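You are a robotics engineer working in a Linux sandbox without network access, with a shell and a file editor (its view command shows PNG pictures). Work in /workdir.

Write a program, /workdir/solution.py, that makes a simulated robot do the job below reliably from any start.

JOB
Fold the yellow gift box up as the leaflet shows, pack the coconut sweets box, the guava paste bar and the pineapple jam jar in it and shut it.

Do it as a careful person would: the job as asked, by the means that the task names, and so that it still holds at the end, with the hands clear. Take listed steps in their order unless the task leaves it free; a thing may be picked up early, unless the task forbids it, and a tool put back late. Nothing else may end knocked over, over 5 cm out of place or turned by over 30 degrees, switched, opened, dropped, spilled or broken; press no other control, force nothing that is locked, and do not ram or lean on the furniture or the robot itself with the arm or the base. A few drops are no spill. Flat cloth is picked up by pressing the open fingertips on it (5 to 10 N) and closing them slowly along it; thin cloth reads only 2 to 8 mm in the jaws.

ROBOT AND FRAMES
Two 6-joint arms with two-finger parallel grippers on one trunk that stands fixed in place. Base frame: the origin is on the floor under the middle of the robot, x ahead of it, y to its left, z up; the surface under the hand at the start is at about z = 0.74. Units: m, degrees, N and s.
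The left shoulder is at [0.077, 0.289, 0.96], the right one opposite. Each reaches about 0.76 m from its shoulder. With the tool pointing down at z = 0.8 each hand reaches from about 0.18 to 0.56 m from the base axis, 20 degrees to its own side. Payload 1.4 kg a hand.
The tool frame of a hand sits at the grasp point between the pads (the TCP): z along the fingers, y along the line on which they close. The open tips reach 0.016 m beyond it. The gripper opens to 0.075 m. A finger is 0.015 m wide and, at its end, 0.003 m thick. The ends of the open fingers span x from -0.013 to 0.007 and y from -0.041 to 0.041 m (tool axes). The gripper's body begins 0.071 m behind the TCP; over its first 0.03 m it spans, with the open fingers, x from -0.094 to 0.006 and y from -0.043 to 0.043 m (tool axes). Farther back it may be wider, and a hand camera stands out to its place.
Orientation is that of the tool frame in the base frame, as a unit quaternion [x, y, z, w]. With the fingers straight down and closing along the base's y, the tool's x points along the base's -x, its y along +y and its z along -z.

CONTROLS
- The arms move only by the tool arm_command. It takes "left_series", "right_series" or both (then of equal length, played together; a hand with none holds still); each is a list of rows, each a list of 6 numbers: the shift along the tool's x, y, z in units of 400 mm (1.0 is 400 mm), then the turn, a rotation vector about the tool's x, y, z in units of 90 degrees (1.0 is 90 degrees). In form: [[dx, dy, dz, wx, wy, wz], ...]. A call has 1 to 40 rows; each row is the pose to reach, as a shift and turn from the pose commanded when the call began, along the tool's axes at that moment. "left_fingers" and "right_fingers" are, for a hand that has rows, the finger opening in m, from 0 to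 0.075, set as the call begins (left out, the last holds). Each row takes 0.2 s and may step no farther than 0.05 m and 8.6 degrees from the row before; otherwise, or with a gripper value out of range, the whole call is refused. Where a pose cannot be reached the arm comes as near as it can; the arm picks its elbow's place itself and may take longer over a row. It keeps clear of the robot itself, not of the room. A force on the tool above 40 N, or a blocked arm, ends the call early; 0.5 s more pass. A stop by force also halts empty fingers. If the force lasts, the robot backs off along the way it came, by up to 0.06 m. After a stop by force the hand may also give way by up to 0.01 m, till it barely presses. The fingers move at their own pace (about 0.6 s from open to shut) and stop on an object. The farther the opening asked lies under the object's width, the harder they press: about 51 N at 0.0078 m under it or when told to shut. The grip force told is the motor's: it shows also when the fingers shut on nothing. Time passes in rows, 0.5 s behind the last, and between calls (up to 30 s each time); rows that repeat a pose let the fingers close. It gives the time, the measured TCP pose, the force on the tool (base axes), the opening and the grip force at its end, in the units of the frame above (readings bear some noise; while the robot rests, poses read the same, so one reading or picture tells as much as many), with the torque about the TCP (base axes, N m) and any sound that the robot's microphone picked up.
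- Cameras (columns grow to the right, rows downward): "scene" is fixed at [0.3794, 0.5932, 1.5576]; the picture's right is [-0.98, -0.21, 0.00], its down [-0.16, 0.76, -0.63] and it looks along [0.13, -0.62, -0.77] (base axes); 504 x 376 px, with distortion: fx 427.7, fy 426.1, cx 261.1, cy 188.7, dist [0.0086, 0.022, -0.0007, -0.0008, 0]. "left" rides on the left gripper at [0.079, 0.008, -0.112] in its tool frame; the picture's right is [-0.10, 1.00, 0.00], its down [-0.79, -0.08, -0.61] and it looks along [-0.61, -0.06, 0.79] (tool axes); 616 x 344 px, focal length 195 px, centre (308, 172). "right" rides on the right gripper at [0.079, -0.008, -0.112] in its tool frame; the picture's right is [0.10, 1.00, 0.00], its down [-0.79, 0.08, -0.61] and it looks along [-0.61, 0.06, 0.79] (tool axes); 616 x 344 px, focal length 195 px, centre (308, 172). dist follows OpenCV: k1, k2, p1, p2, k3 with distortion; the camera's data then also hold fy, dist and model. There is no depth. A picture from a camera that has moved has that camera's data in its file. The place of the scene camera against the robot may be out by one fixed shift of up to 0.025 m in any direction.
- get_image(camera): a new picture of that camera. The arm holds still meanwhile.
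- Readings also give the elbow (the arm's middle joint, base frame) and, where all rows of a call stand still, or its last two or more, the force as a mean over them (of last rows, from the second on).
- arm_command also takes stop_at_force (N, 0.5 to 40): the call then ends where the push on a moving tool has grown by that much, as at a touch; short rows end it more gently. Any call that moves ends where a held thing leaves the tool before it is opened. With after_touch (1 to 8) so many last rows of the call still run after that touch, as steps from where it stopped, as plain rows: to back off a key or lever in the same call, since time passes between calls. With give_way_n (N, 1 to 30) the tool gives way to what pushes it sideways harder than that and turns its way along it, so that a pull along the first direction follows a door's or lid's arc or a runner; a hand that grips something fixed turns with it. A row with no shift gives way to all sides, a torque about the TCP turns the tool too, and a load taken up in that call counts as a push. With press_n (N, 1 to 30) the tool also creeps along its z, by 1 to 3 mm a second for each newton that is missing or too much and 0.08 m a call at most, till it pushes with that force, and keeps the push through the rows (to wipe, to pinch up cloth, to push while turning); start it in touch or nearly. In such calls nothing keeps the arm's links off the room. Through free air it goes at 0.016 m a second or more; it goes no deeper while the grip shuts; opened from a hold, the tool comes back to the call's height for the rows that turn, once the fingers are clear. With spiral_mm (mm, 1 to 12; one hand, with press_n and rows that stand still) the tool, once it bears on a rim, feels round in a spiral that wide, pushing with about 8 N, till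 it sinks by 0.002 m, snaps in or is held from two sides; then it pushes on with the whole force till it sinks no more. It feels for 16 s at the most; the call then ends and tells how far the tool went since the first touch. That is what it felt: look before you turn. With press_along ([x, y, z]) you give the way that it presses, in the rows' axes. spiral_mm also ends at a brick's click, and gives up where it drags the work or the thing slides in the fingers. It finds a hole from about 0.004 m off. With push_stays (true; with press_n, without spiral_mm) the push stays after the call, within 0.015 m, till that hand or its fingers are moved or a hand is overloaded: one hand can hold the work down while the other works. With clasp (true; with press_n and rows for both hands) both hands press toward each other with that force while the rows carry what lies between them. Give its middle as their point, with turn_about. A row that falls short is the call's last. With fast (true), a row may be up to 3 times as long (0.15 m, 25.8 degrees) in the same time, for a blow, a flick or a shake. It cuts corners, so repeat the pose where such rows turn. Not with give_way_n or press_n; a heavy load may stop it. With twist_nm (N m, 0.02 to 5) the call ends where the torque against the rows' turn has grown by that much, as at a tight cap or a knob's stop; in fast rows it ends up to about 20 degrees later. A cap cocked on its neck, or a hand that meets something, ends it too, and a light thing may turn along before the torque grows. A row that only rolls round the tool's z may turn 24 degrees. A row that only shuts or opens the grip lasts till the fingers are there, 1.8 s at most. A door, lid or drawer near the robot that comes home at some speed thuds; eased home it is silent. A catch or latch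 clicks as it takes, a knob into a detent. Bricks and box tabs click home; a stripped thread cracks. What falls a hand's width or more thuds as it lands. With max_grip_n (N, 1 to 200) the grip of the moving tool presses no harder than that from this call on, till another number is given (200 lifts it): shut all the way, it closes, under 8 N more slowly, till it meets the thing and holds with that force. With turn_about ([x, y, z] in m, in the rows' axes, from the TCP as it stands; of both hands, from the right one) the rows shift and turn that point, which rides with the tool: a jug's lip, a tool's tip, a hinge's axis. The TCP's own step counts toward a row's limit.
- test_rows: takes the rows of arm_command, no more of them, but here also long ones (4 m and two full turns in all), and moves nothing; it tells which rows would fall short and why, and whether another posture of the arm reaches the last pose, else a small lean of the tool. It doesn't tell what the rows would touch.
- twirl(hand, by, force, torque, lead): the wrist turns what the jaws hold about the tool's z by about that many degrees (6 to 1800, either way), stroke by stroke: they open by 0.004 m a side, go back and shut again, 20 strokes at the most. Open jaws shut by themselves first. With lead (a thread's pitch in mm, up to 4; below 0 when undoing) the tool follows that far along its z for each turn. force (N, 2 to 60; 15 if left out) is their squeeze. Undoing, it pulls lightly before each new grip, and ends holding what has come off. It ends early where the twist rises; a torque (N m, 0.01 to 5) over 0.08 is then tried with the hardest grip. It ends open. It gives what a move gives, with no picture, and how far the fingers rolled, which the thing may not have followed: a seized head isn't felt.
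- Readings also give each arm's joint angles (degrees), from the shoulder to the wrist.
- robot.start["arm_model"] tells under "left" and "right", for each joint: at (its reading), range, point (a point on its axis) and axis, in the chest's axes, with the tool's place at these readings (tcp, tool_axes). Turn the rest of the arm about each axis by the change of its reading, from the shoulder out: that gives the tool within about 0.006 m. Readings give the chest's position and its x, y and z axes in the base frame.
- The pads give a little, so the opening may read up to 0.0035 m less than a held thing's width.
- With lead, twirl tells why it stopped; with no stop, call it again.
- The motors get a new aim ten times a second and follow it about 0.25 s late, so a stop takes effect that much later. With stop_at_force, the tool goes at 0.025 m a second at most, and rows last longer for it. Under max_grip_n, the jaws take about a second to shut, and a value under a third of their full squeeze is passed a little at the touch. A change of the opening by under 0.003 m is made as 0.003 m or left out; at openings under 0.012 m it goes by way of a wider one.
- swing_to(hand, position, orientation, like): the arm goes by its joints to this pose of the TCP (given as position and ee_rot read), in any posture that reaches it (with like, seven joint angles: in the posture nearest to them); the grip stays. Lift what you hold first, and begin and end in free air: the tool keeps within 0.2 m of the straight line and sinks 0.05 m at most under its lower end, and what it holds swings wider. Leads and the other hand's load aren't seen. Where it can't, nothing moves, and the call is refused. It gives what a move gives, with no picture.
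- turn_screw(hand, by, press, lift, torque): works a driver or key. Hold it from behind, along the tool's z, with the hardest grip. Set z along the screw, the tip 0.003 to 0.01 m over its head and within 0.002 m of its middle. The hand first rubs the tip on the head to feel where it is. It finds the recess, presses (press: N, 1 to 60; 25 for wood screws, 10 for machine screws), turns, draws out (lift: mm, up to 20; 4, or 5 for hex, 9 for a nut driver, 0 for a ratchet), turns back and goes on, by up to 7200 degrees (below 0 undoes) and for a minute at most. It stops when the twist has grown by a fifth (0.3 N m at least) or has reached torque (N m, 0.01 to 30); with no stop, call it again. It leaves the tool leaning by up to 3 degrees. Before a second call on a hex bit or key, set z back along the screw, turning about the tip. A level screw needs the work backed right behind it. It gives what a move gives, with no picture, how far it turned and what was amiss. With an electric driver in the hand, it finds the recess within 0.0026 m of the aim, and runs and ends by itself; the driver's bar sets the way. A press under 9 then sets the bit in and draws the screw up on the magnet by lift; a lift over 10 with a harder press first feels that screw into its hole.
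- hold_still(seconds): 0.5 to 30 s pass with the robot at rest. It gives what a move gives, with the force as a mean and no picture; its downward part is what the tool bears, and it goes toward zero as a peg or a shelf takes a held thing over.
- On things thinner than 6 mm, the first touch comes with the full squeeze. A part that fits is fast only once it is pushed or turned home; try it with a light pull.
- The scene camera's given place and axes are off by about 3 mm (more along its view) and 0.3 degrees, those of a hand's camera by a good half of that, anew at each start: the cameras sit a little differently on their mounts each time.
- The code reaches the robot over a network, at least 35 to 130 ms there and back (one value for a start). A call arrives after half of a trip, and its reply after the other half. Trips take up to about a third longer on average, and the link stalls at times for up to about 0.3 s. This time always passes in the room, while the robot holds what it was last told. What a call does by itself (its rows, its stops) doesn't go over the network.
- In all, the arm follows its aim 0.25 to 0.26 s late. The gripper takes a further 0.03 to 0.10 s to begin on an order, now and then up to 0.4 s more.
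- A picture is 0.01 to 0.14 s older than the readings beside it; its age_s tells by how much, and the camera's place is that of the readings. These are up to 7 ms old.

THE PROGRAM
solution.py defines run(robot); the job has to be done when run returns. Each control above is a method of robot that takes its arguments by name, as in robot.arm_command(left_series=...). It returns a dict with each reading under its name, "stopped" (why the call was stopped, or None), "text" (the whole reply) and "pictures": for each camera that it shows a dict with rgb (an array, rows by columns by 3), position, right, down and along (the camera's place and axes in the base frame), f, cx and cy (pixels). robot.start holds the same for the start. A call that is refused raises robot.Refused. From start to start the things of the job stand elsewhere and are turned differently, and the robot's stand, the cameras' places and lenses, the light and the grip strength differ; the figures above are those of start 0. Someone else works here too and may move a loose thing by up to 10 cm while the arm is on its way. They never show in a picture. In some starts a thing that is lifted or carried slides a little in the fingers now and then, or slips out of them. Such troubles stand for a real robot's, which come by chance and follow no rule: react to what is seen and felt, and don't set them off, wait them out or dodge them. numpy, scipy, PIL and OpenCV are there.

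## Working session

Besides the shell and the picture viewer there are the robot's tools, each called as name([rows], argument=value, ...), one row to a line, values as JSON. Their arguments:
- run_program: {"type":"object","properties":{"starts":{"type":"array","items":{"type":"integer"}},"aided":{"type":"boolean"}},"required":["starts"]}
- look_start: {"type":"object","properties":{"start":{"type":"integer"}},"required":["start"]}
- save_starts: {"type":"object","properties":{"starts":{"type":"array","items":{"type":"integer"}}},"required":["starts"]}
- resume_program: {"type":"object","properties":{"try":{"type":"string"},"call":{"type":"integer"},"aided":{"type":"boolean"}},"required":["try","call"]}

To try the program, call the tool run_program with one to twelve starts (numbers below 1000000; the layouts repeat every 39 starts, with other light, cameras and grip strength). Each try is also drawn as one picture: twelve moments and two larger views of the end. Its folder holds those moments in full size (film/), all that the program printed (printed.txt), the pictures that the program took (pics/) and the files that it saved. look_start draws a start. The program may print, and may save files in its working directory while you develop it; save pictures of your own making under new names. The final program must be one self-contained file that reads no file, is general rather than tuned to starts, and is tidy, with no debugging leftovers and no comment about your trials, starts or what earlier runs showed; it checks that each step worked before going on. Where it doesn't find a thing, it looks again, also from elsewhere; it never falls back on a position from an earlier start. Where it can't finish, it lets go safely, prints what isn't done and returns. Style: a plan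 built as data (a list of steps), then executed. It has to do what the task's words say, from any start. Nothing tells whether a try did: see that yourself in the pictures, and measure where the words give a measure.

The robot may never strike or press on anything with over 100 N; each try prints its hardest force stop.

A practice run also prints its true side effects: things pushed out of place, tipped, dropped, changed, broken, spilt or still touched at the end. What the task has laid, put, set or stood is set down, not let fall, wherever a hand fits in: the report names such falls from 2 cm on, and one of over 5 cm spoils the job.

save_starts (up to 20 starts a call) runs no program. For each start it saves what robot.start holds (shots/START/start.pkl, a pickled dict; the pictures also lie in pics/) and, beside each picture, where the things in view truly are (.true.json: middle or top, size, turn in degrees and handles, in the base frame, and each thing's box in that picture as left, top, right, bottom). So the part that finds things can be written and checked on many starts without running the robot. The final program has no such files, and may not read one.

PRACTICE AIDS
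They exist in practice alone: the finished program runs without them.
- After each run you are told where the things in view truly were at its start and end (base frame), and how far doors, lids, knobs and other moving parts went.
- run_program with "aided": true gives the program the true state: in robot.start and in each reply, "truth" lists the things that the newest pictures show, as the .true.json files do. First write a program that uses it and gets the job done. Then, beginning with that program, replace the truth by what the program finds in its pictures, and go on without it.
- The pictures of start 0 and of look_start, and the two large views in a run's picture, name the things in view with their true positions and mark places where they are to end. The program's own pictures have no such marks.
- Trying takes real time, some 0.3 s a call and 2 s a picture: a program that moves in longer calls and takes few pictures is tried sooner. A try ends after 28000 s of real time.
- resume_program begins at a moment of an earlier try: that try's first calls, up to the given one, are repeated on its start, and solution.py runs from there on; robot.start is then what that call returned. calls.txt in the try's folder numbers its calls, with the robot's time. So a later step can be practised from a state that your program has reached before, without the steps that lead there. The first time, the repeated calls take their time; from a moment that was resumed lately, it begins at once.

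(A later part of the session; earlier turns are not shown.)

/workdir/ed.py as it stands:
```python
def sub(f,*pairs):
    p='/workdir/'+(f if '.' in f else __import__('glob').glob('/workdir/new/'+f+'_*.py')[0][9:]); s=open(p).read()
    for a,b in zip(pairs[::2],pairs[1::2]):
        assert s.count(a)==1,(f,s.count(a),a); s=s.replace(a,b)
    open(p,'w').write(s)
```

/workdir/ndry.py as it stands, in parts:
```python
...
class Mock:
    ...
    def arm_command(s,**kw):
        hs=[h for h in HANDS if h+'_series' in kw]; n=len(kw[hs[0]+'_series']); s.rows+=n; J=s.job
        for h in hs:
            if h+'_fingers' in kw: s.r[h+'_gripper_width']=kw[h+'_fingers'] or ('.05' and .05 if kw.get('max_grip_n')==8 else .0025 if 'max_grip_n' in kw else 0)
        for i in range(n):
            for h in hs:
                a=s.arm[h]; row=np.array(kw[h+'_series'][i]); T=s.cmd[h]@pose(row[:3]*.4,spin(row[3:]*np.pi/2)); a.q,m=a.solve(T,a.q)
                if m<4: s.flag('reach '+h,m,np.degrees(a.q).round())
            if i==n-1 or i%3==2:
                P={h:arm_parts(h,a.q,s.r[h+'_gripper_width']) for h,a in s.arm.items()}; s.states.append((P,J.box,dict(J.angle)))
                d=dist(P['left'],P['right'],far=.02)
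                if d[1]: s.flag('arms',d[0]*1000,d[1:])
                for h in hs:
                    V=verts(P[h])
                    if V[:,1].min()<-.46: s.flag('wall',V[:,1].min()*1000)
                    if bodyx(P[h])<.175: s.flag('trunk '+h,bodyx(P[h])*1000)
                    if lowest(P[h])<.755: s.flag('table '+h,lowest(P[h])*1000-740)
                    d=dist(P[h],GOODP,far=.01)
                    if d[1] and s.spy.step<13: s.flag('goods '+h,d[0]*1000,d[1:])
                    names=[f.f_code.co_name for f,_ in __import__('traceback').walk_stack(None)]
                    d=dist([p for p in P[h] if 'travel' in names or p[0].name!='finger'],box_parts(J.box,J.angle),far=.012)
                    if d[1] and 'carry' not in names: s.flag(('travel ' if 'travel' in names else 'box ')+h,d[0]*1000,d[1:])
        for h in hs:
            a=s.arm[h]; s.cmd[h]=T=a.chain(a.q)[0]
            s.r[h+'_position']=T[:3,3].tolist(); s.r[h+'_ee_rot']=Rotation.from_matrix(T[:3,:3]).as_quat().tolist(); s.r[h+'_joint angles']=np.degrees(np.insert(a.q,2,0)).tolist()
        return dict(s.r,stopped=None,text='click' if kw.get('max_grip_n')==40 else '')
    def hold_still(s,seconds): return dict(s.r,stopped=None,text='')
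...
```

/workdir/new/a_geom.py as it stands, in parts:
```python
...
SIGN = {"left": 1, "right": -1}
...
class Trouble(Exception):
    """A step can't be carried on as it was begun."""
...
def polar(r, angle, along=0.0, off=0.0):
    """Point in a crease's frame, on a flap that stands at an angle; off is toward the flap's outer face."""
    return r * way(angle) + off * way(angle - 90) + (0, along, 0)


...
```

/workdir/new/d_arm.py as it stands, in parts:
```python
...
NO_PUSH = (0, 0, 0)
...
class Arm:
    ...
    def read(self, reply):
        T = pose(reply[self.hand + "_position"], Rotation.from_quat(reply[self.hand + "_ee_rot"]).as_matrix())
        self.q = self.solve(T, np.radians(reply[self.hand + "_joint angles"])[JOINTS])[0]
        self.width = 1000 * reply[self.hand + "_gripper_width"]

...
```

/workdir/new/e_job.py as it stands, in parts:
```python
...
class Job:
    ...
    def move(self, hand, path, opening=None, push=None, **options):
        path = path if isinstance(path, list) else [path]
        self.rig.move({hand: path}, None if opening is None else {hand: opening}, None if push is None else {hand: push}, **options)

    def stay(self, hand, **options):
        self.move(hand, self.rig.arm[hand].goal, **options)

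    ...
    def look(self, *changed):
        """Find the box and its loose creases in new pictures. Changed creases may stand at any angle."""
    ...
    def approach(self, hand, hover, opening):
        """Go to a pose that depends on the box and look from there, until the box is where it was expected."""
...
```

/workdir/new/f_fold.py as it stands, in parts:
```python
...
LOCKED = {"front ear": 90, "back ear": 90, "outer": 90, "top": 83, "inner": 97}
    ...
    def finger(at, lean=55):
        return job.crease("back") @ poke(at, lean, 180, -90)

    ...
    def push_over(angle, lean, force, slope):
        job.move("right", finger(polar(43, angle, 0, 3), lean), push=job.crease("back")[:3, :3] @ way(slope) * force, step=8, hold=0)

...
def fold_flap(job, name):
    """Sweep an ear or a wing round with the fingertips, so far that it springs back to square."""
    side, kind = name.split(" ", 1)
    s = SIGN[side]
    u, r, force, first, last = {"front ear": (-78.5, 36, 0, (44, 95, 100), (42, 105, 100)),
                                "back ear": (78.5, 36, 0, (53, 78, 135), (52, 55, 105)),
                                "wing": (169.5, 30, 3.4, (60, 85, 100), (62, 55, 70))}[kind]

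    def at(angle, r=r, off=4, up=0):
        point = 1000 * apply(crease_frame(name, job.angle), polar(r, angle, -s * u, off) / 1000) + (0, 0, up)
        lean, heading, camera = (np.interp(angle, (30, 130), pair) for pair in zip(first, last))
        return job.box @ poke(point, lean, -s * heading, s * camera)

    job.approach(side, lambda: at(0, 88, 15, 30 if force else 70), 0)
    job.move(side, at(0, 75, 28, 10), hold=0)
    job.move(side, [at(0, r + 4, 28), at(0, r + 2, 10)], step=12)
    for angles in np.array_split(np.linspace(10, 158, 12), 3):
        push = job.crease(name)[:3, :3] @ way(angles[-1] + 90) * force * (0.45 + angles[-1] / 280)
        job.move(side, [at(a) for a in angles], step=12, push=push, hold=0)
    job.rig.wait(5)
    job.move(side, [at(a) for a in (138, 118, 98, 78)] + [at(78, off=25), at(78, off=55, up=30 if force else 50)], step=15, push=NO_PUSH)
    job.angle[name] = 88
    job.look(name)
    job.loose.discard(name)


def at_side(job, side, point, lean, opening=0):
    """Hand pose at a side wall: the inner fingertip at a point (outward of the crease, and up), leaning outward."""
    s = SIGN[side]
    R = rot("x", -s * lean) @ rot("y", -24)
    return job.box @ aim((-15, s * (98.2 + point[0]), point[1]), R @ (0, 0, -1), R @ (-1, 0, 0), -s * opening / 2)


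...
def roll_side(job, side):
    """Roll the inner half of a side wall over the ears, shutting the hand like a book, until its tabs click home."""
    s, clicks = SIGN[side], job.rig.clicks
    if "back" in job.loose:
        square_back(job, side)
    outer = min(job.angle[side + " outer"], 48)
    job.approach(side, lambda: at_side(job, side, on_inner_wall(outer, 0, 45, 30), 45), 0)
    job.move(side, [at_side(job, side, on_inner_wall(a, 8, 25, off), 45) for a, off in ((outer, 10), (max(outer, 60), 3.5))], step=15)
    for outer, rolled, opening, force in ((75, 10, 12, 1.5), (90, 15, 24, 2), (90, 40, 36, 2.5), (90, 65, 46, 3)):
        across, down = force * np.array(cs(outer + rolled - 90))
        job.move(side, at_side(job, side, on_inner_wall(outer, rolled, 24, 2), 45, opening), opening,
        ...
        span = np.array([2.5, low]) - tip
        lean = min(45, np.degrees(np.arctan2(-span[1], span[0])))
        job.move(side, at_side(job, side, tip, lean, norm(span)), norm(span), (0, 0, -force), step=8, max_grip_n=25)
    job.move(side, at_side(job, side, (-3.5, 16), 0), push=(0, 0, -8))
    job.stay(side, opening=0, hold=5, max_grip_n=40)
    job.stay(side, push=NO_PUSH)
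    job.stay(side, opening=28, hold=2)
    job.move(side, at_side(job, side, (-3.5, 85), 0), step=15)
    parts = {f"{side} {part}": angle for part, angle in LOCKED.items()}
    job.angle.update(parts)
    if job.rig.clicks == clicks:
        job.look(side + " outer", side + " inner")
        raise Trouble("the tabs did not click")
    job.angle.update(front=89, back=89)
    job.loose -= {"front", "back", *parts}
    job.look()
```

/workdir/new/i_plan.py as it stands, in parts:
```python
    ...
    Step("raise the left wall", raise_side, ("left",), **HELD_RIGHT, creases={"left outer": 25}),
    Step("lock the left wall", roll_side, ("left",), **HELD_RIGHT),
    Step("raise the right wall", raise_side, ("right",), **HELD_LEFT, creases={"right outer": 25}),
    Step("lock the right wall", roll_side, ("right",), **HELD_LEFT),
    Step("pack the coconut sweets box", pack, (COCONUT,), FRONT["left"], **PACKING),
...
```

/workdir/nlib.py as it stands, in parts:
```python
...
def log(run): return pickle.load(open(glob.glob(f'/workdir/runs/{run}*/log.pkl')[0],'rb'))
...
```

resume_program(try="069_start10", call=98, aided=true)

```text
start 10: the program ran to its end; ended at 263 s after 53 calls; force stops 0; side effects: none; picture: runs/071_start10/film.png
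truly, at the start (base frame, m): yellow gift box middle [0.411, 0.068, 0.741], turned -86.0 degrees; coconut sweets box middle [0.607, -0.214, 0.765], turned -85.0 degrees; yellow gift box inside top [0.415, 0.068, 0.743], turned -86.0 degrees; guava paste bar middle [0.522, -0.217, 0.762], turned -85.0 degrees; pineapple jam jar middle [0.44, -0.219, 0.769], turned -88.0 degrees; yellow gift box front wall middle [0.329, 0.062, 0.741], turned to 0.0 degrees (shut 90.0, open 0.0); yellow gift box left front ear middle [0.322, 0.181, 0.741], turned to -0.0 degrees (shut 90.0, open 0.0); yellow gift box right front ear middle [0.339, -0.057, 0.741], turned to -0.0 degrees (shut 90.0, open 0.0); yellow gift box left outer wall middle [0.402, 0.192, 0.741], turned to -0.0 degrees (shut 90.0, open 0.0); yellow gift box right outer wall middle [0.419, -0.056, 0.741], turned to -0.0 degrees (shut 90.0, open 0.0); yellow gift box left wall top middle [0.4, 0.22, 0.741], turned to 0.0 degrees (shut 90.0, open 0.0); yellow gift box back wall middle [0.493, 0.074, 0.741], turned to -0.0 degrees (shut 90.0, open 0.0); yellow gift box right wall top middle [0.421, -0.085, 0.741], turned to 0.0 degrees (shut 90.0, open 0.0); yellow gift box left inner wall middle [0.398, 0.249, 0.741], turned to 0.0 degrees (shut 90.0, open 0.0); yellow gift box left back ear middle [0.483, 0.193, 0.741], turned to 0.0 degrees (shut 90.0, open 0.0); yellow gift box right inner wall middle [0.423, -0.113, 0.741], turned to 0.0 degrees (shut 90.0, open 0.0)
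truly, at the end (base frame, m): yellow gift box middle [0.358, 0.294, 0.741], turned -179.0 degrees; coconut sweets box middle [0.607, -0.214, 0.765], turned -85.0 degrees; yellow gift box inside top [0.358, 0.29, 0.743], turned -179.0 degrees; guava paste bar middle [0.522, -0.217, 0.762], turned -85.0 degrees; pineapple jam jar middle [0.44, -0.219, 0.769], turned -88.0 degrees; yellow gift box right lid wing middle [0.255, 0.188, 0.838], turned to 0.2 degrees (shut 90.0, open 0.0); yellow gift box right front ear middle [0.237, 0.362, 0.761], turned to 0.0 degrees (shut 90.0, open 0.0); yellow gift box front wall middle [0.357, 0.365, 0.762], turned to 54.4 degrees (shut 90.0, open 0.0); yellow gift box lid middle [0.36, 0.19, 0.836], turned to 0.7 degrees (shut 90.0, open 0.0); yellow gift box tuck flap middle [0.36, 0.157, 0.906], turned to 1.3 degrees (shut 90.0, open 0.0); yellow gift box right outer wall middle [0.234, 0.292, 0.741], turned to -0.0 degrees (shut 90.0, open 0.0); yellow gift box right back ear middle [0.24, 0.224, 0.763], turned to 0.3 degrees (shut 90.0, open 0.0); yellow gift box right wall top middle [0.205, 0.291, 0.741], turned to -0.0 degrees (shut 90.0, open 0.0); yellow gift box back wall middle [0.359, 0.226, 0.764], turned to 63.3 degrees (shut 90.0, open 0.0); yellow gift box right inner wall middle [0.177, 0.29, 0.741], turned to -0.0 degrees (shut 90.0, open 0.0); yellow gift box left lid wing middle [0.465, 0.192, 0.838], turned to 0.0 degrees (shut 90.0, open 0.0)
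truly, parts that move: yellow gift box front wall turns from 90 (shut) to 0 (open) degrees: 0 at the start, 0 to 95.2 on the way, 54.4 at the end; yellow gift box left front ear turns from 90 (shut) to 0 (open) degrees: -0 at the start, -0 to 0.1 on the way, 0.1 at the end; yellow gift box right front ear turns from 90 (shut) to 0 (open) degrees: -0 at the start, -0 to -0 on the way, 0 at the end; yellow gift box left outer wall turns from 90 (shut) to 0 (open) degrees: -0 at the start, -0 to 0.1 on the way, 0 at the end; yellow gift box right outer wall turns from 90 (shut) to 0 (open) degrees: -0 at the start, -0 to 0.7 on the way, -0 at the end; yellow gift box left wall top turns from 90 (shut) to 0 (open) degrees: 0 at the start, -0.1 to 0 on the way, -0 at the end; yellow gift box back wall turns from 90 (shut) to 0 (open) degrees: -0 at the start, -0 to 125.5 on the way, 63.3 at the end; yellow gift box right wall top turns from 90 (shut) to 0 (open) degrees: 0 at the start, 0 to 0 on the way, -0 at the end
  look 145 [-3.  8. -0.] front7
raise the back wall: the back crease stands at only 63 degrees
3 FAIL n151 t262 (358,293,-89) back63
```

```bash
cd /workdir && python3 tr.py 071_start10 126 145 back,lid,Lbe | cut -c1-190
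```

```text
126 raise_back:909 l(-23,2,-1)e(-3,2,-4)a2 w0 box-4,+1,-1 back3 lid2  
127 raise_back:913 r(-22,1,156)e(1,1,4)a1 w0 box-5,+1,-1 back109 lid10 Lbe0  
128 raise_back:914 box-5,+1,-1 back110 lid9 Lbe0  
129 raise_back:915 r(170,-1,127)e(3,-1,-7)a2 w0 box-5,+1,-1 back59 lid1 Lbe0  
130 raise_back:916 r(91,-3,29)e(1,-3,-1)a1 w0 box-5,+1,-1 back59 lid1 Lbe0  
131 raise_back:918:895 r(69,-3,44)e(-2,-3,2)a1 w0 box-5,+1,-1 back68 lid1 Lbe0  
132 raise_back:918:895 r(54,-2,49)e(-2,-2,5)a1 w0 box-5,+1,-1 back86 lid1 Lbe0  
133 raise_back:918:895 r(44,-2,38)e(3,-2,-4)a1 w0 box-5,+1,-1 back101 lid1 Lbe0  
134 raise_back:918:895 r(30,2,32)e(2,2,-1)a1 w0 box-5,+1,-1 back126 lid1 Lbe0  
135 raise_back:919 l(-173,1,74)e(2,1,-1)a0 w0 r(28,-6,24)e(-1,-6,-10)a1 w0 box-38,+0,+0 back66 lid0 Lbe0  
136 raise_back:922:895 r(33,-10,4)e(8,-10,-26)a3 w0 box-45,-4,-1 back66 lid1 Lbe0  
137 raise_back:922:895 r(32,-13,4)e(9,-13,-24)a4 w0 box-46,-5,+0 back66 lid1 Lbe0  
138 raise_back:922:895 r(33,-13,2)e(12,-13,-24)a5 w0 box-47,-4,+0 back66 lid1 Lbe0  
139 raise_back:923 box-47,-4,+0 back66 lid1 Lbe0  
140 raise_back:924:895 r(34,-10,6)e(9,-10,-26)a4 w0 box-47,-4,+0 back64 lid1 Lbe0  
141 raise_back:925 r(79,-2,33)e(4,-2,-8)a1 w0 box-47,-4,+0 back63 lid1 Lbe0  
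142 raise_back:926 r(186,1,132)e(0,1,1)a1 w0 box-47,-4,+0 back63 lid1  
```

```bash
cd /workdir && cat > p.py <<'E'
from ed import sub
sub('f','''    for angle in (75, 95, 115, 135):
        push_over(angle, np.clip(180 - angle, 52, 66), angle / 32, min(angle + 90, 236))
''','''    for angle, force, slope in ((75, 3, 165), (95, 4, 185), (115, 4.5, 205), (132, 5.5, 222), (139, 7, 234), (139, 7.5, 244)):
        push_over(angle, np.clip(180 - angle, 50, 66), force, slope)
''','((141, 7, 245), (145, 11, 246), (149, 16, 247))','((145, 11, 246), (149, 16, 247))',
'''    job.move("right", [finger(polar(150, 35), 66), finger(polar(43, 54, 0, 10), 66)], step=20)
''','''        job.angle["back"] = 58
    job.move("right", finger(polar(150, 35), 66), step=20, hold=3)
    job.look("back")
    job.move("right", finger(polar(43, 54, 0, 10), 66), step=20)
''','push_over(140, 50, 4, 240)','push_over(140, 50, 5, 242)')
E
python3 p.py; ./nmk "last=12,run='069_start10',first=3"
```

```text
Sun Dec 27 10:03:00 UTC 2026
resume 069_start10 98
```

resume_program(try="069_start10", call=98, aided=true)

```text
start 10: the program ran to its end; ended at 266 s after 58 calls; force stops 0; side effects: none; picture: runs/072_start10/film.png
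truly, at the start (base frame, m): yellow gift box middle [0.411, 0.068, 0.741], turned -86.0 degrees; coconut sweets box middle [0.607, -0.214, 0.765], turned -85.0 degrees; yellow gift box inside top [0.415, 0.068, 0.743], turned -86.0 degrees; guava paste bar middle [0.522, -0.217, 0.762], turned -85.0 degrees; pineapple jam jar middle [0.44, -0.219, 0.769], turned -88.0 degrees; yellow gift box front wall middle [0.329, 0.062, 0.741], turned to 0.0 degrees (shut 90.0, open 0.0); yellow gift box left front ear middle [0.322, 0.181, 0.741], turned to -0.0 degrees (shut 90.0, open 0.0); yellow gift box right front ear middle [0.339, -0.057, 0.741], turned to -0.0 degrees (shut 90.0, open 0.0); yellow gift box left outer wall middle [0.402, 0.192, 0.741], turned to -0.0 degrees (shut 90.0, open 0.0); yellow gift box right outer wall middle [0.419, -0.056, 0.741], turned to -0.0 degrees (shut 90.0, open 0.0); yellow gift box left wall top middle [0.4, 0.22, 0.741], turned to 0.0 degrees (shut 90.0, open 0.0); yellow gift box back wall middle [0.493, 0.074, 0.741], turned to -0.0 degrees (shut 90.0, open 0.0); yellow gift box right wall top middle [0.421, -0.085, 0.741], turned to 0.0 degrees (shut 90.0, open 0.0); yellow gift box left inner wall middle [0.398, 0.249, 0.741], turned to 0.0 degrees (shut 90.0, open 0.0); yellow gift box left back ear middle [0.483, 0.193, 0.741], turned to 0.0 degrees (shut 90.0, open 0.0); yellow gift box right inner wall middle [0.423, -0.113, 0.741], turned to 0.0 degrees (shut 90.0, open 0.0)
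truly, at the end (base frame, m): yellow gift box middle [0.362, 0.267, 0.741], turned 180.0 degrees; coconut sweets box middle [0.607, -0.214, 0.765], turned -85.0 degrees; yellow gift box inside top [0.362, 0.263, 0.743], turned 180.0 degrees; guava paste bar middle [0.522, -0.217, 0.762], turned -85.0 degrees; pineapple jam jar middle [0.44, -0.219, 0.769], turned -88.0 degrees; yellow gift box tuck flap middle [0.361, 0.186, 0.923], turned to 1.2 degrees (shut 90.0, open 0.0); yellow gift box right lid wing middle [0.256, 0.196, 0.848], turned to 0.2 degrees (shut 90.0, open 0.0); yellow gift box right front ear middle [0.242, 0.339, 0.76], turned to 0.0 degrees (shut 90.0, open 0.0); yellow gift box lid middle [0.362, 0.196, 0.846], turned to 1.1 degrees (shut 90.0, open 0.0); yellow gift box front wall middle [0.362, 0.34, 0.761], turned to 49.9 degrees (shut 90.0, open 0.0); yellow gift box right outer wall middle [0.238, 0.267, 0.741], turned to -0.3 degrees (shut 90.0, open 0.0); yellow gift box right back ear middle [0.242, 0.206, 0.765], turned to -1.0 degrees (shut 90.0, open 0.0); yellow gift box right wall top middle [0.209, 0.267, 0.741], turned to -0.0 degrees (shut 90.0, open 0.0); yellow gift box back wall middle [0.362, 0.207, 0.767], turned to 81.4 degrees (shut 90.0, open 0.0); yellow gift box right inner wall middle [0.181, 0.267, 0.741], turned to -0.0 degrees (shut 90.0, open 0.0); yellow gift box left lid wing middle [0.467, 0.195, 0.848], turned to 0.1 degrees (shut 90.0, open 0.0)
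truly, parts that move: yellow gift box front wall turns from 90 (shut) to 0 (open) degrees: 0 at the start, 0 to 62.5 on the way, 49.9 at the end; yellow gift box left front ear turns from 90 (shut) to 0 (open) degrees: -0 at the start, -0 to 0.1 on the way, 0.1 at the end; yellow gift box right front ear turns from 90 (shut) to 0 (open) degrees: -0 at the start, -0 to -0 on the way, 0 at the end; yellow gift box left outer wall turns from 90 (shut) to 0 (open) degrees: -0 at the start, -0 to 0.2 on the way, 0.1 at the end; yellow gift box right outer wall turns from 90 (shut) to 0 (open) degrees: -0 at the start, -0.3 to 0.5 on the way, -0.3 at the end; yellow gift box left wall top turns from 90 (shut) to 0 (open) degrees: 0 at the start, -0.1 to 0 on the way, -0.1 at the end; yellow gift box back wall turns from 90 (shut) to 0 (open) degrees: -0 at the start, -0 to 138.9 on the way, 81.4 at the end; yellow gift box right wall top turns from 90 (shut) to 0 (open) degrees: 0 at the start, 0 to 0 on the way, -0 at the end
  look 133 [-3.  3.  0.] 
  look 150 [-3.  5. -0.] 
raise the back wall: the back crease stands at only 81 degrees
3 FAIL n156 t265 (361,266,-90) front50 back81
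```

```bash
cd /workdir && python3 tr.py 072_start10 129 150 back,lid,Lbe,front | cut -c1-190; python3 - <<'E'
from nlib import *
for e in log('072_start10'):
    if 136<=e['n']<=146: print(e['n'],e['r'].get('right_wrist_force'),e['arm']['right']['push'])
E
```

```text
129 raise_back:915 r(170,-2,127)e(3,-2,-7)a2 w0 box-3,-1,-1 front55 back59 lid2 Lbe0  
130 raise_back:917 r(182,-2,84)e(3,-2,-4)a1 w0 box-3,-1,-1 front55 back59 lid2 Lbe0  
134 raise_back:919 r(90,-4,30)e(0,-4,-1)a1 w0 box+3,+3,+0 front55 back59 lid2 Lbe0  
135 raise_back:921:895 r(68,-1,44)e(-3,-1,2)a1 w0 box+3,+3,+0 front55 back78 lid1 Lbe0  
136 raise_back:921:895 r(52,-3,51)e(-4,-3,6)a1 w0 box+3,+3,+0 front55 back98 lid1 Lbe0  
137 raise_back:921:895 r(41,-2,42)e(0,-2,0)a0 w0 box+3,+3,+0 front55 back114 lid1 Lbe0  
138 raise_back:921:895 r(29,-3,36)e(-1,-3,0)a1 w0 box+3,+3,+0 front55 back133 lid0 Lbe0  
139 raise_back:921:895 r(28,-3,33)e(2,-3,1)a1 w0 box+3,+3,+0 front55 back135 lid-3 Lbe-1  
140 raise_back:921:895 box+3,+3,+0 front55 back136 lid-4 Lbe-2  
141 raise_back:922 l(-174,0,74)e(1,0,-1)a0 w0 r(23,-2,27)e(-3,-2,-5)a0 w0 box-9,+3,+0 front50 back135 lid1 Lbe-1  
142 raise_back:925:895 r(19,-4,25)e(-4,-4,-3)a1 w0 box-13,+3,+0 front50 back137 lid1 Lbe-2  
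143 raise_back:925:895 r(17,-7,25)e(-4,-7,-1)a0 w0 box-13,+3,+0 front50 back138 lid1 Lbe-3  
144 raise_back:926 r(16,-7,24)e(-5,-7,-2)a1 w0 box-13,+3,+0 front50 back139 lid1 Lbe-6  
145 raise_back:927:895 r(26,-4,23)e(0,-4,-9)a1 w0 box-13,+3,+0 front50 back130 lid1 Lbe-1  
146 raise_back:928 r(79,0,35)e(3,0,-6)a1 w0 box-14,+3,+0 front50 back81 lid1 Lbe-1  
147 raise_back:929 r(185,1,132)e(-1,1,0)a1 w0 box-14,+3,+0 front50 back81 lid1 Lbe-1  
136 [-1.7, -4.0, 0.9] [-0.01  3.98 -0.35]
137 [-1.1, -4.9, 2.3] [-0.01  4.08 -1.9 ]
138 [-2.0, -6.3, 3.2] [-0.01  4.09 -3.68]
139 [-2.3, -8.3, 9.0] [-0.01  4.11 -5.66]
140 [-2.9, -6.5, 7.5] [-0.01  3.29 -6.74]
141 [-1.0, -3.1, 4.7] [-0.01  3.29 -6.74]
142 [-2.9, -3.5, 9.1] [ -0.01   4.47 -10.05]
143 [-0.8, -3.2, 10.1] [ -0.02   6.25 -14.73]
144 [-2.0, -2.5, 9.7] [ -0.02   6.25 -14.73]
145 [1.6, 0.2, 2.3] [-0.01  2.35 -4.41]
146 [1.3, 1.3, -1.3] [0. 0. 0.]
```

```bash
cd /workdir && cat > p.py <<'E'
from ed import sub
sub('f','((75, 3, 165), (95, 4, 185), (115, 4.5, 205), (132, 5.5, 222), (139, 7, 234), (139, 7.5, 244))','((75, 2, 165), (95, 2.4, 185), (115, 2.8, 205), (132, 3.2, 222), (140, 4.5, 244))',
'((145, 11, 246), (149, 16, 247))','((146, 8, 250), (151, 12, 252))','polar(43, angle','polar(63, angle','polar(43, 54, 0, 10)','polar(63, 54, 0, 10)','polar(43, a, 0, 8)','polar(63, a, 0, 8)',
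'push_over(140, 50, 5, 242)','push_over(140, 50, 3, 244)','[finger((75, 0, 70), 60), finger((130, 0, 130), 45)]','[finger((75, 0, 80), 60), finger((130, 0, 130), 45)]')
E
python3 p.py; ./nmk "last=12,run='069_start10',first=3"
```

```text
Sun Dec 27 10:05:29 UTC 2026
resume 069_start10 98
```

resume_program(try="069_start10", call=98, aided=true)

```text
start 10: the program ran to its end; ended at 483 s after 215 calls; force stops 0; side effects: none; picture: runs/073_start10/film.png
truly, at the start (base frame, m): yellow gift box middle [0.411, 0.068, 0.741], turned -86.0 degrees; coconut sweets box middle [0.607, -0.214, 0.765], turned -85.0 degrees; yellow gift box inside top [0.415, 0.068, 0.743], turned -86.0 degrees; guava paste bar middle [0.522, -0.217, 0.762], turned -85.0 degrees; pineapple jam jar middle [0.44, -0.219, 0.769], turned -88.0 degrees; yellow gift box front wall middle [0.329, 0.062, 0.741], turned to 0.0 degrees (shut 90.0, open 0.0); yellow gift box left front ear middle [0.322, 0.181, 0.741], turned to -0.0 degrees (shut 90.0, open 0.0); yellow gift box right front ear middle [0.339, -0.057, 0.741], turned to -0.0 degrees (shut 90.0, open 0.0); yellow gift box left outer wall middle [0.402, 0.192, 0.741], turned to -0.0 degrees (shut 90.0, open 0.0); yellow gift box right outer wall middle [0.419, -0.056, 0.741], turned to -0.0 degrees (shut 90.0, open 0.0); yellow gift box left wall top middle [0.4, 0.22, 0.741], turned to 0.0 degrees (shut 90.0, open 0.0); yellow gift box back wall middle [0.493, 0.074, 0.741], turned to -0.0 degrees (shut 90.0, open 0.0); yellow gift box right wall top middle [0.421, -0.085, 0.741], turned to 0.0 degrees (shut 90.0, open 0.0); yellow gift box left inner wall middle [0.398, 0.249, 0.741], turned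 to 0.0 degrees (shut 90.0, open 0.0); yellow gift box left back ear middle [0.483, 0.193, 0.741], turned to 0.0 degrees (shut 90.0, open 0.0); yellow gift box right inner wall middle [0.423, -0.113, 0.741], turned to 0.0 degrees (shut 90.0, open 0.0)
truly, at the end (base frame, m): yellow gift box middle [0.428, 0.16, 0.741], turned -82.0 degrees; coconut sweets box middle [0.607, -0.214, 0.765], turned -85.0 degrees; yellow gift box inside top [0.432, 0.161, 0.743], turned -82.0 degrees; guava paste bar middle [0.522, -0.217, 0.762], turned -85.0 degrees; pineapple jam jar middle [0.44, -0.219, 0.769], turned -88.0 degrees; yellow gift box left wall top middle [0.415, 0.255, 0.793], turned to 80.3 degrees (shut 90.0, open 0.0); yellow gift box left front ear middle [0.381, 0.25, 0.768], turned to 89.6 degrees (shut 90.0, open 0.0); yellow gift box left lid wing middle [0.48, 0.274, 0.848], turned to 1.3 degrees (shut 90.0, open 0.0); yellow gift box left outer wall middle [0.415, 0.258, 0.767], turned to 89.5 degrees (shut 90.0, open 0.0); yellow gift box left inner wall middle [0.416, 0.251, 0.769], turned to 98.8 degrees (shut 90.0, open 0.0); yellow gift box front wall middle [0.369, 0.152, 0.767], turned to 83.1 degrees (shut 90.0, open 0.0); yellow gift box tuck flap middle [0.502, 0.171, 0.923], turned to 1.0 degrees (shut 90.0, open 0.0); sweets board middle [0.522, -0.217, 0.745], turned -88.0 degrees; yellow gift box lid middle [0.495, 0.17, 0.847], turned to -0.0 degrees (shut 90.0, open 0.0); yellow gift box right inner wall middle [0.453, -0.019, 0.743], turned to 0.6 degrees (shut 90.0, open 0.0); yellow gift box back wall middle [0.487, 0.169, 0.767], turned to 84.1 degrees (shut 90.0, open 0.0)
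truly, parts that move: yellow gift box front wall turns from 90 (shut) to 0 (open) degrees: 0 at the start, 0 to 89.1 on the way, 83.1 at the end; yellow gift box left front ear turns from 90 (shut) to 0 (open) degrees: -0 at the start, -0 to 159.5 on the way, 89.6 at the end; yellow gift box right front ear turns from 90 (shut) to 0 (open) degrees: -0 at the start, -0 to 155.3 on the way, 90.5 at the end; yellow gift box left outer wall turns from 90 (shut) to 0 (open) degrees: -0 at the start, -0 to 90.5 on the way, 89.5 at the end; yellow gift box right outer wall turns from 90 (shut) to 0 (open) degrees: -0 at the start, -0.4 to 1.8 on the way, 0.3 at the end; yellow gift box left wall top turns from 90 (shut) to 0 (open) degrees: 0 at the start, -0.1 to 98.6 on the way, 80.3 at the end; yellow gift box back wall turns from 90 (shut) to 0 (open) degrees: -0 at the start, -0 to 146 on the way, 84.1 at the end; yellow gift box right wall top turns from 90 (shut) to 0 (open) degrees: 0 at the start, 0 to 0.9 on the way, 0.8 at the end
  look 137 [-3.  4. -0.] 
  look 153 [-2.  5. -0.] 
3 ok n153 t255 (362,282,-91) front51 back86 Lbe-10 Rbe-10
  look 166 [ 2. -5. -0.] 
4 ok n170 t279 (435,197,-4) front55 back78
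5 ok n198 t318 (426,210,4) front86 Rbe89
6 ok n214 t340 (428,212,5) Rfe91
7 ok n246 t388 (440,157,5) Lbe86
8 ok n262 t410 (440,158,4) Lfe93
  look 277 [-5.  1.  1.] 
9 ok n277 t431 (446,155,4) Lo42
  ! 296 stopped in row 3 (left hand): the held thing left  [('roll_side', 1021)]
lock the left wall: the tabs did not click
10 FAIL n313 t483 (427,160,7) front83 back84 Lfe90 Lbe89 Lo90 Lt80 Li99
```

```bash
cd /workdir && python3 tr.py 073_start10 141 148 back,lid,Lbe | cut -c1-190;  python3 tr.py 073_start10 280 313 front,back,Lo,Lt,Li,Lbe,Lfe | cut -c1-190
```

```text
141 raise_back:921:895 r(32,-1,62)e(0,-1,2)a1 w0 box+4,+3,+0 back114 lid1 Lbe0  
142 raise_back:921:895 r(15,-1,52)e(-2,-1,2)a1 w0 box+3,+3,+0 back133 lid-1 Lbe0  
143 raise_back:921:895 r(14,-1,49)e(3,-1,5)a1 w0 box+3,+3,+0 back136 lid-5 Lbe-2  
144 raise_back:922 l(-173,0,74)e(2,0,-1)a0 w0 r(10,-3,42)e(0,-3,-2)a1 w0 box-11,+3,-1 back133 lid0 Lbe-1  
145 raise_back:925:895 r(4,-3,37)e(-2,-3,-2)a1 w0 box-16,+3,+0 back137 lid0 Lbe-2  
146 raise_back:925:895 r(2,-4,34)e(-1,-4,0)a1 w0 box-16,+3,+0 back140 lid0 Lbe-5  
147 raise_back:926 r(-1,-4,30)e(-3,-4,-4)a0 w0 box-16,+3,+0 back146 lid0 Lbe-23  
148 raise_back:927:895 r(12,-4,34)e(2,-4,-10)a1 w0 box-16,+3,+0 back135 lid1 Lbe-10  
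280 roll_side:1009:999 l(107,106,110)e(-2,-2,0)a0 w1 box+0,+0,-1 front87 Lbe86 Lt1 Li1  
281 roll_side:1009:1000 l(49,110,110)e(7,2,0)a2 w1 box-3,+1,+0 z2 t2 front89 Lfe93 Lbe88 Lo41 Lt1 Li1  
282 roll_side:1009:1001 l(20,214,109)e(0,-1,-1)a1 w1 box-3,+1,+0 front88 back87 Lo41 Lt1 Li1  
283 roll_side:1011:623 l(-16,189,57)e(-1,-1,-1)a1 w1 box-4,+1,+0 front87 Lfe93 Lbe86 Lo41 Lt1 Li1  
287 roll_side:1012 l(-17,141,72)e(-2,1,-1)a1 w1 box+3,-2,-1 front87 Lfe93 Lbe86 Lo64 Lt2 Li2  
288 roll_side:1015 l(-17,119,78)e(-2,-2,1)a1 w11 box+3,-2,-1 front87 Lfe93 Lbe88 Lo82 Lt3 Li2  
289 roll_side:1015 l(-18,101,75)e(-3,-1,1)a1 w24 box+3,-1,-1 front87 Lfe93 Lbe90 Lo90 Lt12 Li9  
290 roll_side:1015 l(-17,92,69)e(-2,-3,4)a1 w37 box+3,-1,-1 front87 Lfe93 Lbe90 Lo90 Lt26 Li13  
291 roll_side:1015 l(-18,87,54)e(-3,-3,0)a1 w46 box+3,-1,-1 front87 Lfe93 Lbe90 Lo90 Lt49 Li12  
292 roll_side:1021 l(-20,87,36)e(-5,1,-6)a2 w49 box+3,-1,-1 front87 Lfe93 Lbe89 Lo89 Lt80 Li11  
293 roll_side:1021 l(-19,89,30)e(-4,4,-4)a2 w44 box+3,-1,-1 front87 Lfe94 Lbe89 Lo87 Lt95 Li11  
294 roll_side:1021 l(-18,88,26)e(-3,3,-4)a1 w40 box+3,-1,-1 front87 Lfe91 Lbe90 Lo88 Lt99 Li22  
295 roll_side:1021 l(-17,89,21)e(-2,3,-3)a1 w33 box+3,-1,-1 front87 back86 Lfe89 Lbe89 Lo88 Lt98 Li40  
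296 roll_side:1021 l(-18,90,15)e(-3,2,-4)a1 w26 box+3,-1,-1 front87 back86 Lfe89 Lbe89 Lo89 Lt98 Li56  stopped in row 3 (left hand): 
297 roll_side:1021:549 box+3,-1,-1 front87 back86 Lfe89 Lbe89 Lo89 Lt98 Li56  
298 roll_side:1021 l(-19,91,14)e(-4,2,-6)a1 w26 box+3,-1,-1 front87 Lfe89 Lbe89 Lo89 Lt98 Li57  
299 roll_side:1022 l(-25,88,6)e(-10,-6,-10)a3 w26 box+2,-1,-1 front87 back86 Lfe89 Lbe89 Lo89 Lt98 Li61  
300 roll_side:1023 l(-26,95,6)e(-11,0,-10)a2 w9 box+3,-1,+0 front87 Lfe90 Lbe90 Lo90 Lt71 Li109  
301 roll_side:1024 l(-21,98,10)e(-6,4,-6)a2 w9 r(-54,-58,28)e(3,2,1)a1 w2 box+5,+2,-1 z3 t1 front88 Lfe90 Lbe90 Lo90 Lt71 Li109  
302 roll_side:1025 l(-16,95,16)e(-1,0,0)a0 w28 box+5,+2,-1 z2 t1 front86 back85 Lfe90 Lbe90 Lo90 Lt78 Li101  
303 roll_side:1026 l(-14,94,85)e(1,-1,0)a1 w28 box+5,+2,-1 z2 t1 front86 Lfe90 Lbe90 Lo90 Lt78 Li101  
307 withdraw:715 l(-22,93,83)e(-1,0,-2)a0 w40 box+1,+0,+0 z2 t1 front86 Lfe90 Lbe90 Lo90 Lt79 Li100  
308 withdraw:716 l(-39,92,161)e(0,0,0)a0 w40 box+1,+0,+0 z2 t1 front86 back85 Lfe90 Lt79  
309 withdraw:718:597 l(-138,195,197)e(1,-1,2)a1 w40 box+1,+0,+0 z2 t1 front86 back85 Lfe90 Lt80 Li100  
310 withdraw:713:682 r(-72,-63,25)e(-3,0,2)a1 w2 box-9,-2,+1 z15 t15 front83 back85 Lfe90 Lt80 Li99  
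311 withdraw:713:683 r(-71,-64,23)e(-3,-1,-1)a0 w38 box-12,-1,+3 front83 back84 Lfe90 Lt80 Li99  
312 withdraw:713:685 r(-81,-58,86)e(-1,0,-2)a0 w38 box-12,-1,+3 front83 back84 Lfe90 Lt80 Li99  
313 withdraw:718:597 r(-152,-380,192)e(1,1,2)a0 w38 box-12,-1,+3 front83 back84 Lfe90 Lbe89 Lo90 Lt80 Li99  
```

```bash
cd /workdir && cat > p.py <<'E'
from ed import sub
s=open('new/f_fold.py').read()
a=s.index('    parts = {f"{side} {part}"')
s=s[:a]+'''

def lock_side(job, side):
    """Roll a side wall over and, if need be, press on its top until the tabs click into their slots."""
    clicks, parts = job.rig.clicks, {f"{side} {part}": angle for part, angle in LOCKED.items()}
    if job.angle[side + " outer"] < 80:
        roll_side(job, side)
    job.angle.update(parts)
    for force in (7, 10, 12):
        if job.rig.clicks == clicks:
            job.approach(side, lambda: at_side(job, side, (-10, 85), 45), 0)
            job.move(side, at_side(job, side, (-15, 58), 45))
            job.move(side, at_side(job, side, (-15, 45), 45), push=job.box[:3, :3] @ (0, SIGN[side] * 1.5, -force), step=4, hold=4)
            job.move(side, at_side(job, side, (-10, 85), 45), push=NO_PUSH)
    if job.rig.clicks == clicks:
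        job.look(side + " outer", side + " top", side + " inner")
        raise Trouble("the tabs did not click")
    job.angle.update(front=89, back=89)
    job.loose -= {"front", "back", *parts}
    job.look()


'''
open('new/f_fold.py','w').write(s)
sub('f','s, clicks = SIGN[side], job.rig.clicks','s = SIGN[side]','shutting the hand like a book, until its tabs click home.','shutting the hand like a book.','(151, 12, 252)','(151, 13.5, 252)')
sub('i','"lock the left wall", roll_side','"lock the left wall", lock_side','"lock the right wall", roll_side','"lock the right wall", lock_side')
sub('ndry.py',"'click' if kw.get('max_grip_n')==40 else ''","'click' if kw.get('max_grip_n')==40 and J.rig.robot.step==12 or abs(J.rig.arm[hs[0]].push[2]+7)<.01 and J.rig.arm[hs[0]].width<1 else ''")
E
python3 p.py; python3 ndry.py "(10,12)" | cut -c1-150; P=1 python3 ndry.py "(10,12)" | grep -i "reach\|fail";  ./nmk "last=99,run='073_start10',first=10"
```

```text
10 lock the left wall  rows 132 states 369
      box left -7 ('body', 'left inner') roll_side:220<lock_side:232 397
      travel left 5 ('body', 'tuck') travel:38<approach:68<lock_side:236 411
11 raise the right wall  rows 129 states 418
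      box left 7 ('j5', 'tuck') hold:150 447
12 lock the right wall  rows 60 states 466
      box left 7 ('j5', 'tuck') hold:150 467
      box right -6 ('body', 'right inner') roll_side:220<lock_side:232 478
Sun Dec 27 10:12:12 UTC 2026
resume 073_start10 277
```

resume_program(try="073_start10", call=277, aided=true)

```text
start 10: the program ran to its end; ended at 507 s after 57 calls; force stops 0; side effects: none; picture: runs/074_start10/film.png
truly, at the start (base frame, m): yellow gift box middle [0.411, 0.068, 0.741], turned -86.0 degrees; coconut sweets box middle [0.607, -0.214, 0.765], turned -85.0 degrees; yellow gift box inside top [0.415, 0.068, 0.743], turned -86.0 degrees; guava paste bar middle [0.522, -0.217, 0.762], turned -85.0 degrees; pineapple jam jar middle [0.44, -0.219, 0.769], turned -88.0 degrees; yellow gift box front wall middle [0.329, 0.062, 0.741], turned to 0.0 degrees (shut 90.0, open 0.0); yellow gift box left front ear middle [0.322, 0.181, 0.741], turned to -0.0 degrees (shut 90.0, open 0.0); yellow gift box right front ear middle [0.339, -0.057, 0.741], turned to -0.0 degrees (shut 90.0, open 0.0); yellow gift box left outer wall middle [0.402, 0.192, 0.741], turned to -0.0 degrees (shut 90.0, open 0.0); yellow gift box right outer wall middle [0.419, -0.056, 0.741], turned to -0.0 degrees (shut 90.0, open 0.0); yellow gift box left wall top middle [0.4, 0.22, 0.741], turned to 0.0 degrees (shut 90.0, open 0.0); yellow gift box back wall middle [0.493, 0.074, 0.741], turned to -0.0 degrees (shut 90.0, open 0.0); yellow gift box right wall top middle [0.421, -0.085, 0.741], turned to 0.0 degrees (shut 90.0, open 0.0); yellow gift box left inner wall middle [0.398, 0.249, 0.741], turned to 0.0 degrees (shut 90.0, open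 0.0); yellow gift box left back ear middle [0.483, 0.193, 0.741], turned to 0.0 degrees (shut 90.0, open 0.0); yellow gift box right inner wall middle [0.423, -0.113, 0.741], turned to 0.0 degrees (shut 90.0, open 0.0)
truly, at the end (base frame, m): yellow gift box middle [0.436, 0.16, 0.741], turned -84.0 degrees; coconut sweets box middle [0.607, -0.214, 0.765], turned -85.0 degrees; yellow gift box inside top [0.44, 0.161, 0.743], turned -84.0 degrees; guava paste bar middle [0.522, -0.217, 0.762], turned -85.0 degrees; pineapple jam jar middle [0.44, -0.219, 0.769], turned -88.0 degrees; yellow gift box left front ear middle [0.377, 0.248, 0.775], turned to 93.1 degrees (shut 90.0, open 0.0); yellow gift box left wall top middle [0.423, 0.289, 0.785], turned to 50.3 degrees (shut 90.0, open 0.0); yellow gift box left inner wall middle [0.425, 0.265, 0.796], turned to 59.5 degrees (shut 90.0, open 0.0); yellow gift box left lid wing middle [0.491, 0.272, 0.848], turned to 1.2 degrees (shut 90.0, open 0.0); yellow gift box left outer wall middle [0.424, 0.274, 0.762], turned to 51.2 degrees (shut 90.0, open 0.0); yellow gift box left back ear middle [0.46, 0.26, 0.768], turned to 85.6 degrees (shut 90.0, open 0.0); yellow gift box front wall middle [0.365, 0.153, 0.762], turned to 55.2 degrees (shut 90.0, open 0.0); yellow gift box tuck flap middle [0.509, 0.167, 0.923], turned to 1.0 degrees (shut 90.0, open 0.0); sweets board middle [0.522, -0.217, 0.745], turned -88.0 degrees; yellow gift box lid middle [0.502, 0.167, 0.847], turned to 0.6 degrees (shut 90.0, open 0.0); yellow gift box right inner wall middle [0.454, -0.02, 0.743], turned to 0.6 degrees (shut 90.0, open 0.0)
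truly, parts that move: yellow gift box front wall turns from 90 (shut) to 0 (open) degrees: 0 at the start, 0 to 89 on the way, 55.2 at the end; yellow gift box left front ear turns from 90 (shut) to 0 (open) degrees: -0 at the start, -0 to 159.5 on the way, 93.1 at the end; yellow gift box right front ear turns from 90 (shut) to 0 (open) degrees: -0 at the start, -0 to 155.3 on the way, 90.4 at the end; yellow gift box left outer wall turns from 90 (shut) to 0 (open) degrees: -0 at the start, -0 to 90.5 on the way, 51.2 at the end; yellow gift box right outer wall turns from 90 (shut) to 0 (open) degrees: -0 at the start, -0.4 to 1.8 on the way, 0.9 at the end; yellow gift box left wall top turns from 90 (shut) to 0 (open) degrees: 0 at the start, -0.1 to 98.4 on the way, 50.3 at the end; yellow gift box back wall turns from 90 (shut) to 0 (open) degrees: -0 at the start, -0 to 146 on the way, 84.1 at the end; yellow gift box right wall top turns from 90 (shut) to 0 (open) degrees: 0 at the start, 0 to 0.9 on the way, 0.8 at the end
  ! 296 stopped in row 3 (left hand): the held thing left  [('lock_side', 1033)]
  look 307 [-1.  1. -1.] Lo38 Lt26 Li37
  look 314 [-2.  2.  0.] Lo42 Lt32 Li37
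  look 321 [-2.  1.  0.] Lo42 Lt32 Li37
  look 327 [-2.  3.  0.] Lt-29 Li55
lock the left wall: the tabs did not click
10 FAIL n334 t507 (435,160,5) front55 Lo51 Lt50 Li60
```

```bash
cd /workdir && python3 tr.py 074_start10 299 311 front,back,Lo,Lt,Li,Lbe,Lfe | cut -c1-190
```

```text
299 lock_side:1033:1022 l(-25,88,6)e(-10,-6,-10)a3 w26 box+2,-1,-1 front87 back86 Lfe90 Lbe89 Lo89 Lt98 Li61  
300 lock_side:1033:1023 l(-25,95,6)e(-10,1,-10)a2 w8 box+2,-1,+0 front86 Lfe90 Lbe90 Lo90 Lt68 Li112  
301 lock_side:1033:1024 l(-21,99,10)e(-6,4,-6)a2 w8 r(-54,-59,28)e(3,2,2)a1 w2 box+5,+3,+0 z3 t1 front87 Lfe90 Lbe90 Lo90 Lt69 Li112  
302 lock_side:1033:1025 l(-17,94,15)e(-2,-1,-1)a1 w28 box+5,+2,-1 z2 t1 front86 back86 Lfe89 Lbe89 Lo88 Lt71 Li89  
303 lock_side:1033:1026 l(-13,97,85)e(2,2,0)a1 w28 box+6,+3,+0 z4 t2 front86 Lfe89 Lbe86 Lo52 Lt57 Li60  
304 lock_side:1037:623 l(-18,89,82)e(-3,1,-3)a1 w0 box+5,+4,+0 z4 t2 front86 Lfe89 Lbe86 Lo52 Lt57 Li60  
308 lock_side:1038 l(-20,81,58)e(-5,-3,0)a1 w0 r(-56,-66,28)e(6,0,1)a2 w2 box+3,-5,+0 z2 t1 front85 Lfe89 Lbe87 Lo52 Lt58 Li62  
309 lock_side:1039 l(-20,78,51)e(-5,-5,6)a2 w0 box+3,-6,+0 front86 Lfe96 Lbe94 Lo57 Lt48 Li73  
310 lock_side:1040 l(-11,90,88)e(4,1,3)a1 w0 box+3,-6,+0 front86 Lfe93 Lbe86 Lo51 Lt51 Li60  
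311 lock_side:1037:623 l(-17,88,82)e(-2,0,-3)a1 w0 box+3,-6,+0 front85 Lfe93 Lbe86 Lo51 Lt51 Li60  
```

```bash
cd /workdir && cat > p.py <<'E'
from ed import sub
sub('f','(125, 27, 17, 6), (140, 29, 15, 6), (155, 32, 14, 7))','(125, 27, 18, 5), (140, 28, 18, 5), (155, 29, 20, 4))',
'''    job.move(side, at_side(job, side, (-3.5, 16), 0), push=(0, 0, -8))
    job.stay(side, opening=0, hold=5, max_grip_n=40)
    job.stay(side, push=NO_PUSH)
''','''    job.move(side, at_side(job, side, (-3.5, 25), 0), push=(0, 0, -1))
    job.stay(side, opening=0, hold=5, max_grip_n=40)
    for force in (12, 7, 4):
        job.move(side, at_side(job, side, (-3.5, 12), 0), push=(0, 0, -12), hold=3, max_grip_n=force)
    job.stay(side, push=NO_PUSH)
''','''    for force in (7, 10, 12):
        if job.rig.clicks == clicks:
''','''    for force in (7, 11):
        if job.rig.clicks == clicks:
''')
E
python3 p.py;  ./nmk "last=12,run='073_start10',first=10"
```

```text
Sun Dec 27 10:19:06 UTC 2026
resume 073_start10 277
```

resume_program(try="073_start10", call=277, aided=true)

```text
start 10: the program ran to its end; ended at 505 s after 53 calls; force stops 0; side effects: none; picture: runs/075_start10/film.png
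truly, at the start (base frame, m): yellow gift box middle [0.411, 0.068, 0.741], turned -86.0 degrees; coconut sweets box middle [0.607, -0.214, 0.765], turned -85.0 degrees; yellow gift box inside top [0.415, 0.068, 0.743], turned -86.0 degrees; guava paste bar middle [0.522, -0.217, 0.762], turned -85.0 degrees; pineapple jam jar middle [0.44, -0.219, 0.769], turned -88.0 degrees; yellow gift box front wall middle [0.329, 0.062, 0.741], turned to 0.0 degrees (shut 90.0, open 0.0); yellow gift box left front ear middle [0.322, 0.181, 0.741], turned to -0.0 degrees (shut 90.0, open 0.0); yellow gift box right front ear middle [0.339, -0.057, 0.741], turned to -0.0 degrees (shut 90.0, open 0.0); yellow gift box left outer wall middle [0.402, 0.192, 0.741], turned to -0.0 degrees (shut 90.0, open 0.0); yellow gift box right outer wall middle [0.419, -0.056, 0.741], turned to -0.0 degrees (shut 90.0, open 0.0); yellow gift box left wall top middle [0.4, 0.22, 0.741], turned to 0.0 degrees (shut 90.0, open 0.0); yellow gift box back wall middle [0.493, 0.074, 0.741], turned to -0.0 degrees (shut 90.0, open 0.0); yellow gift box right wall top middle [0.421, -0.085, 0.741], turned to 0.0 degrees (shut 90.0, open 0.0); yellow gift box left inner wall middle [0.398, 0.249, 0.741], turned to 0.0 degrees (shut 90.0, open 0.0); yellow gift box left back ear middle [0.483, 0.193, 0.741], turned to 0.0 degrees (shut 90.0, open 0.0); yellow gift box right inner wall middle [0.423, -0.113, 0.741], turned to 0.0 degrees (shut 90.0, open 0.0)
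truly, at the end (base frame, m): yellow gift box middle [0.434, 0.16, 0.741], turned -84.0 degrees; coconut sweets box middle [0.607, -0.214, 0.765], turned -85.0 degrees; yellow gift box inside top [0.438, 0.16, 0.743], turned -84.0 degrees; guava paste bar middle [0.522, -0.217, 0.762], turned -85.0 degrees; pineapple jam jar middle [0.44, -0.219, 0.769], turned -88.0 degrees; yellow gift box left inner wall middle [0.422, 0.278, 0.798], turned to 40.5 degrees (shut 90.0, open 0.0); yellow gift box left front ear middle [0.375, 0.248, 0.775], turned to 93.0 degrees (shut 90.0, open 0.0); yellow gift box left wall top middle [0.42, 0.296, 0.778], turned to 56.1 degrees (shut 90.0, open 0.0); yellow gift box left lid wing middle [0.49, 0.272, 0.848], turned to 1.2 degrees (shut 90.0, open 0.0); yellow gift box left outer wall middle [0.422, 0.277, 0.758], turned to 39.8 degrees (shut 90.0, open 0.0); yellow gift box left back ear middle [0.459, 0.26, 0.768], turned to 85.6 degrees (shut 90.0, open 0.0); yellow gift box front wall middle [0.364, 0.152, 0.762], turned to 55.1 degrees (shut 90.0, open 0.0); yellow gift box tuck flap middle [0.507, 0.167, 0.923], turned to 1.0 degrees (shut 90.0, open 0.0); sweets board middle [0.522, -0.217, 0.745], turned -88.0 degrees; yellow gift box lid middle [0.501, 0.167, 0.847], turned to 0.9 degrees (shut 90.0, open 0.0); yellow gift box right inner wall middle [0.453, -0.02, 0.743], turned to 0.6 degrees (shut 90.0, open 0.0)
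truly, parts that move: yellow gift box front wall turns from 90 (shut) to 0 (open) degrees: 0 at the start, 0 to 89 on the way, 55.1 at the end; yellow gift box left front ear turns from 90 (shut) to 0 (open) degrees: -0 at the start, -0 to 99.1 on the way, 93 at the end; yellow gift box right front ear turns from 90 (shut) to 0 (open) degrees: -0 at the start, -0 to 90.5 on the way, 90.4 at the end; yellow gift box left outer wall turns from 90 (shut) to 0 (open) degrees: -0 at the start, -0 to 90.5 on the way, 39.8 at the end; yellow gift box right outer wall turns from 90 (shut) to 0 (open) degrees: -0 at the start, -0 to 2.1 on the way, 0.9 at the end; yellow gift box left wall top turns from 90 (shut) to 0 (open) degrees: 0 at the start, 0 to 98.4 on the way, 56.1 at the end; yellow gift box back wall turns from 90 (shut) to 0 (open) degrees: -0 at the start, -0 to 87 on the way, 84 at the end; yellow gift box right wall top turns from 90 (shut) to 0 (open) degrees: 0 at the start, 0 to 0.9 on the way, 0.8 at the end
  ! 294 stopped in row 3 (left hand): the held thing left  [('lock_side', 1035)]
  look 310 [-1.  2. -1.] Lo43 Lt27 Li56
  look 317 [-2.  2. -0.] Lo55 Lt27 Li56
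  look 323 [-1.  1. -0.] Lt-15 Li20
lock the left wall: the tabs did not click
10 FAIL n330 t504 (434,160,6) front55 back84 Lt56 Li40
```

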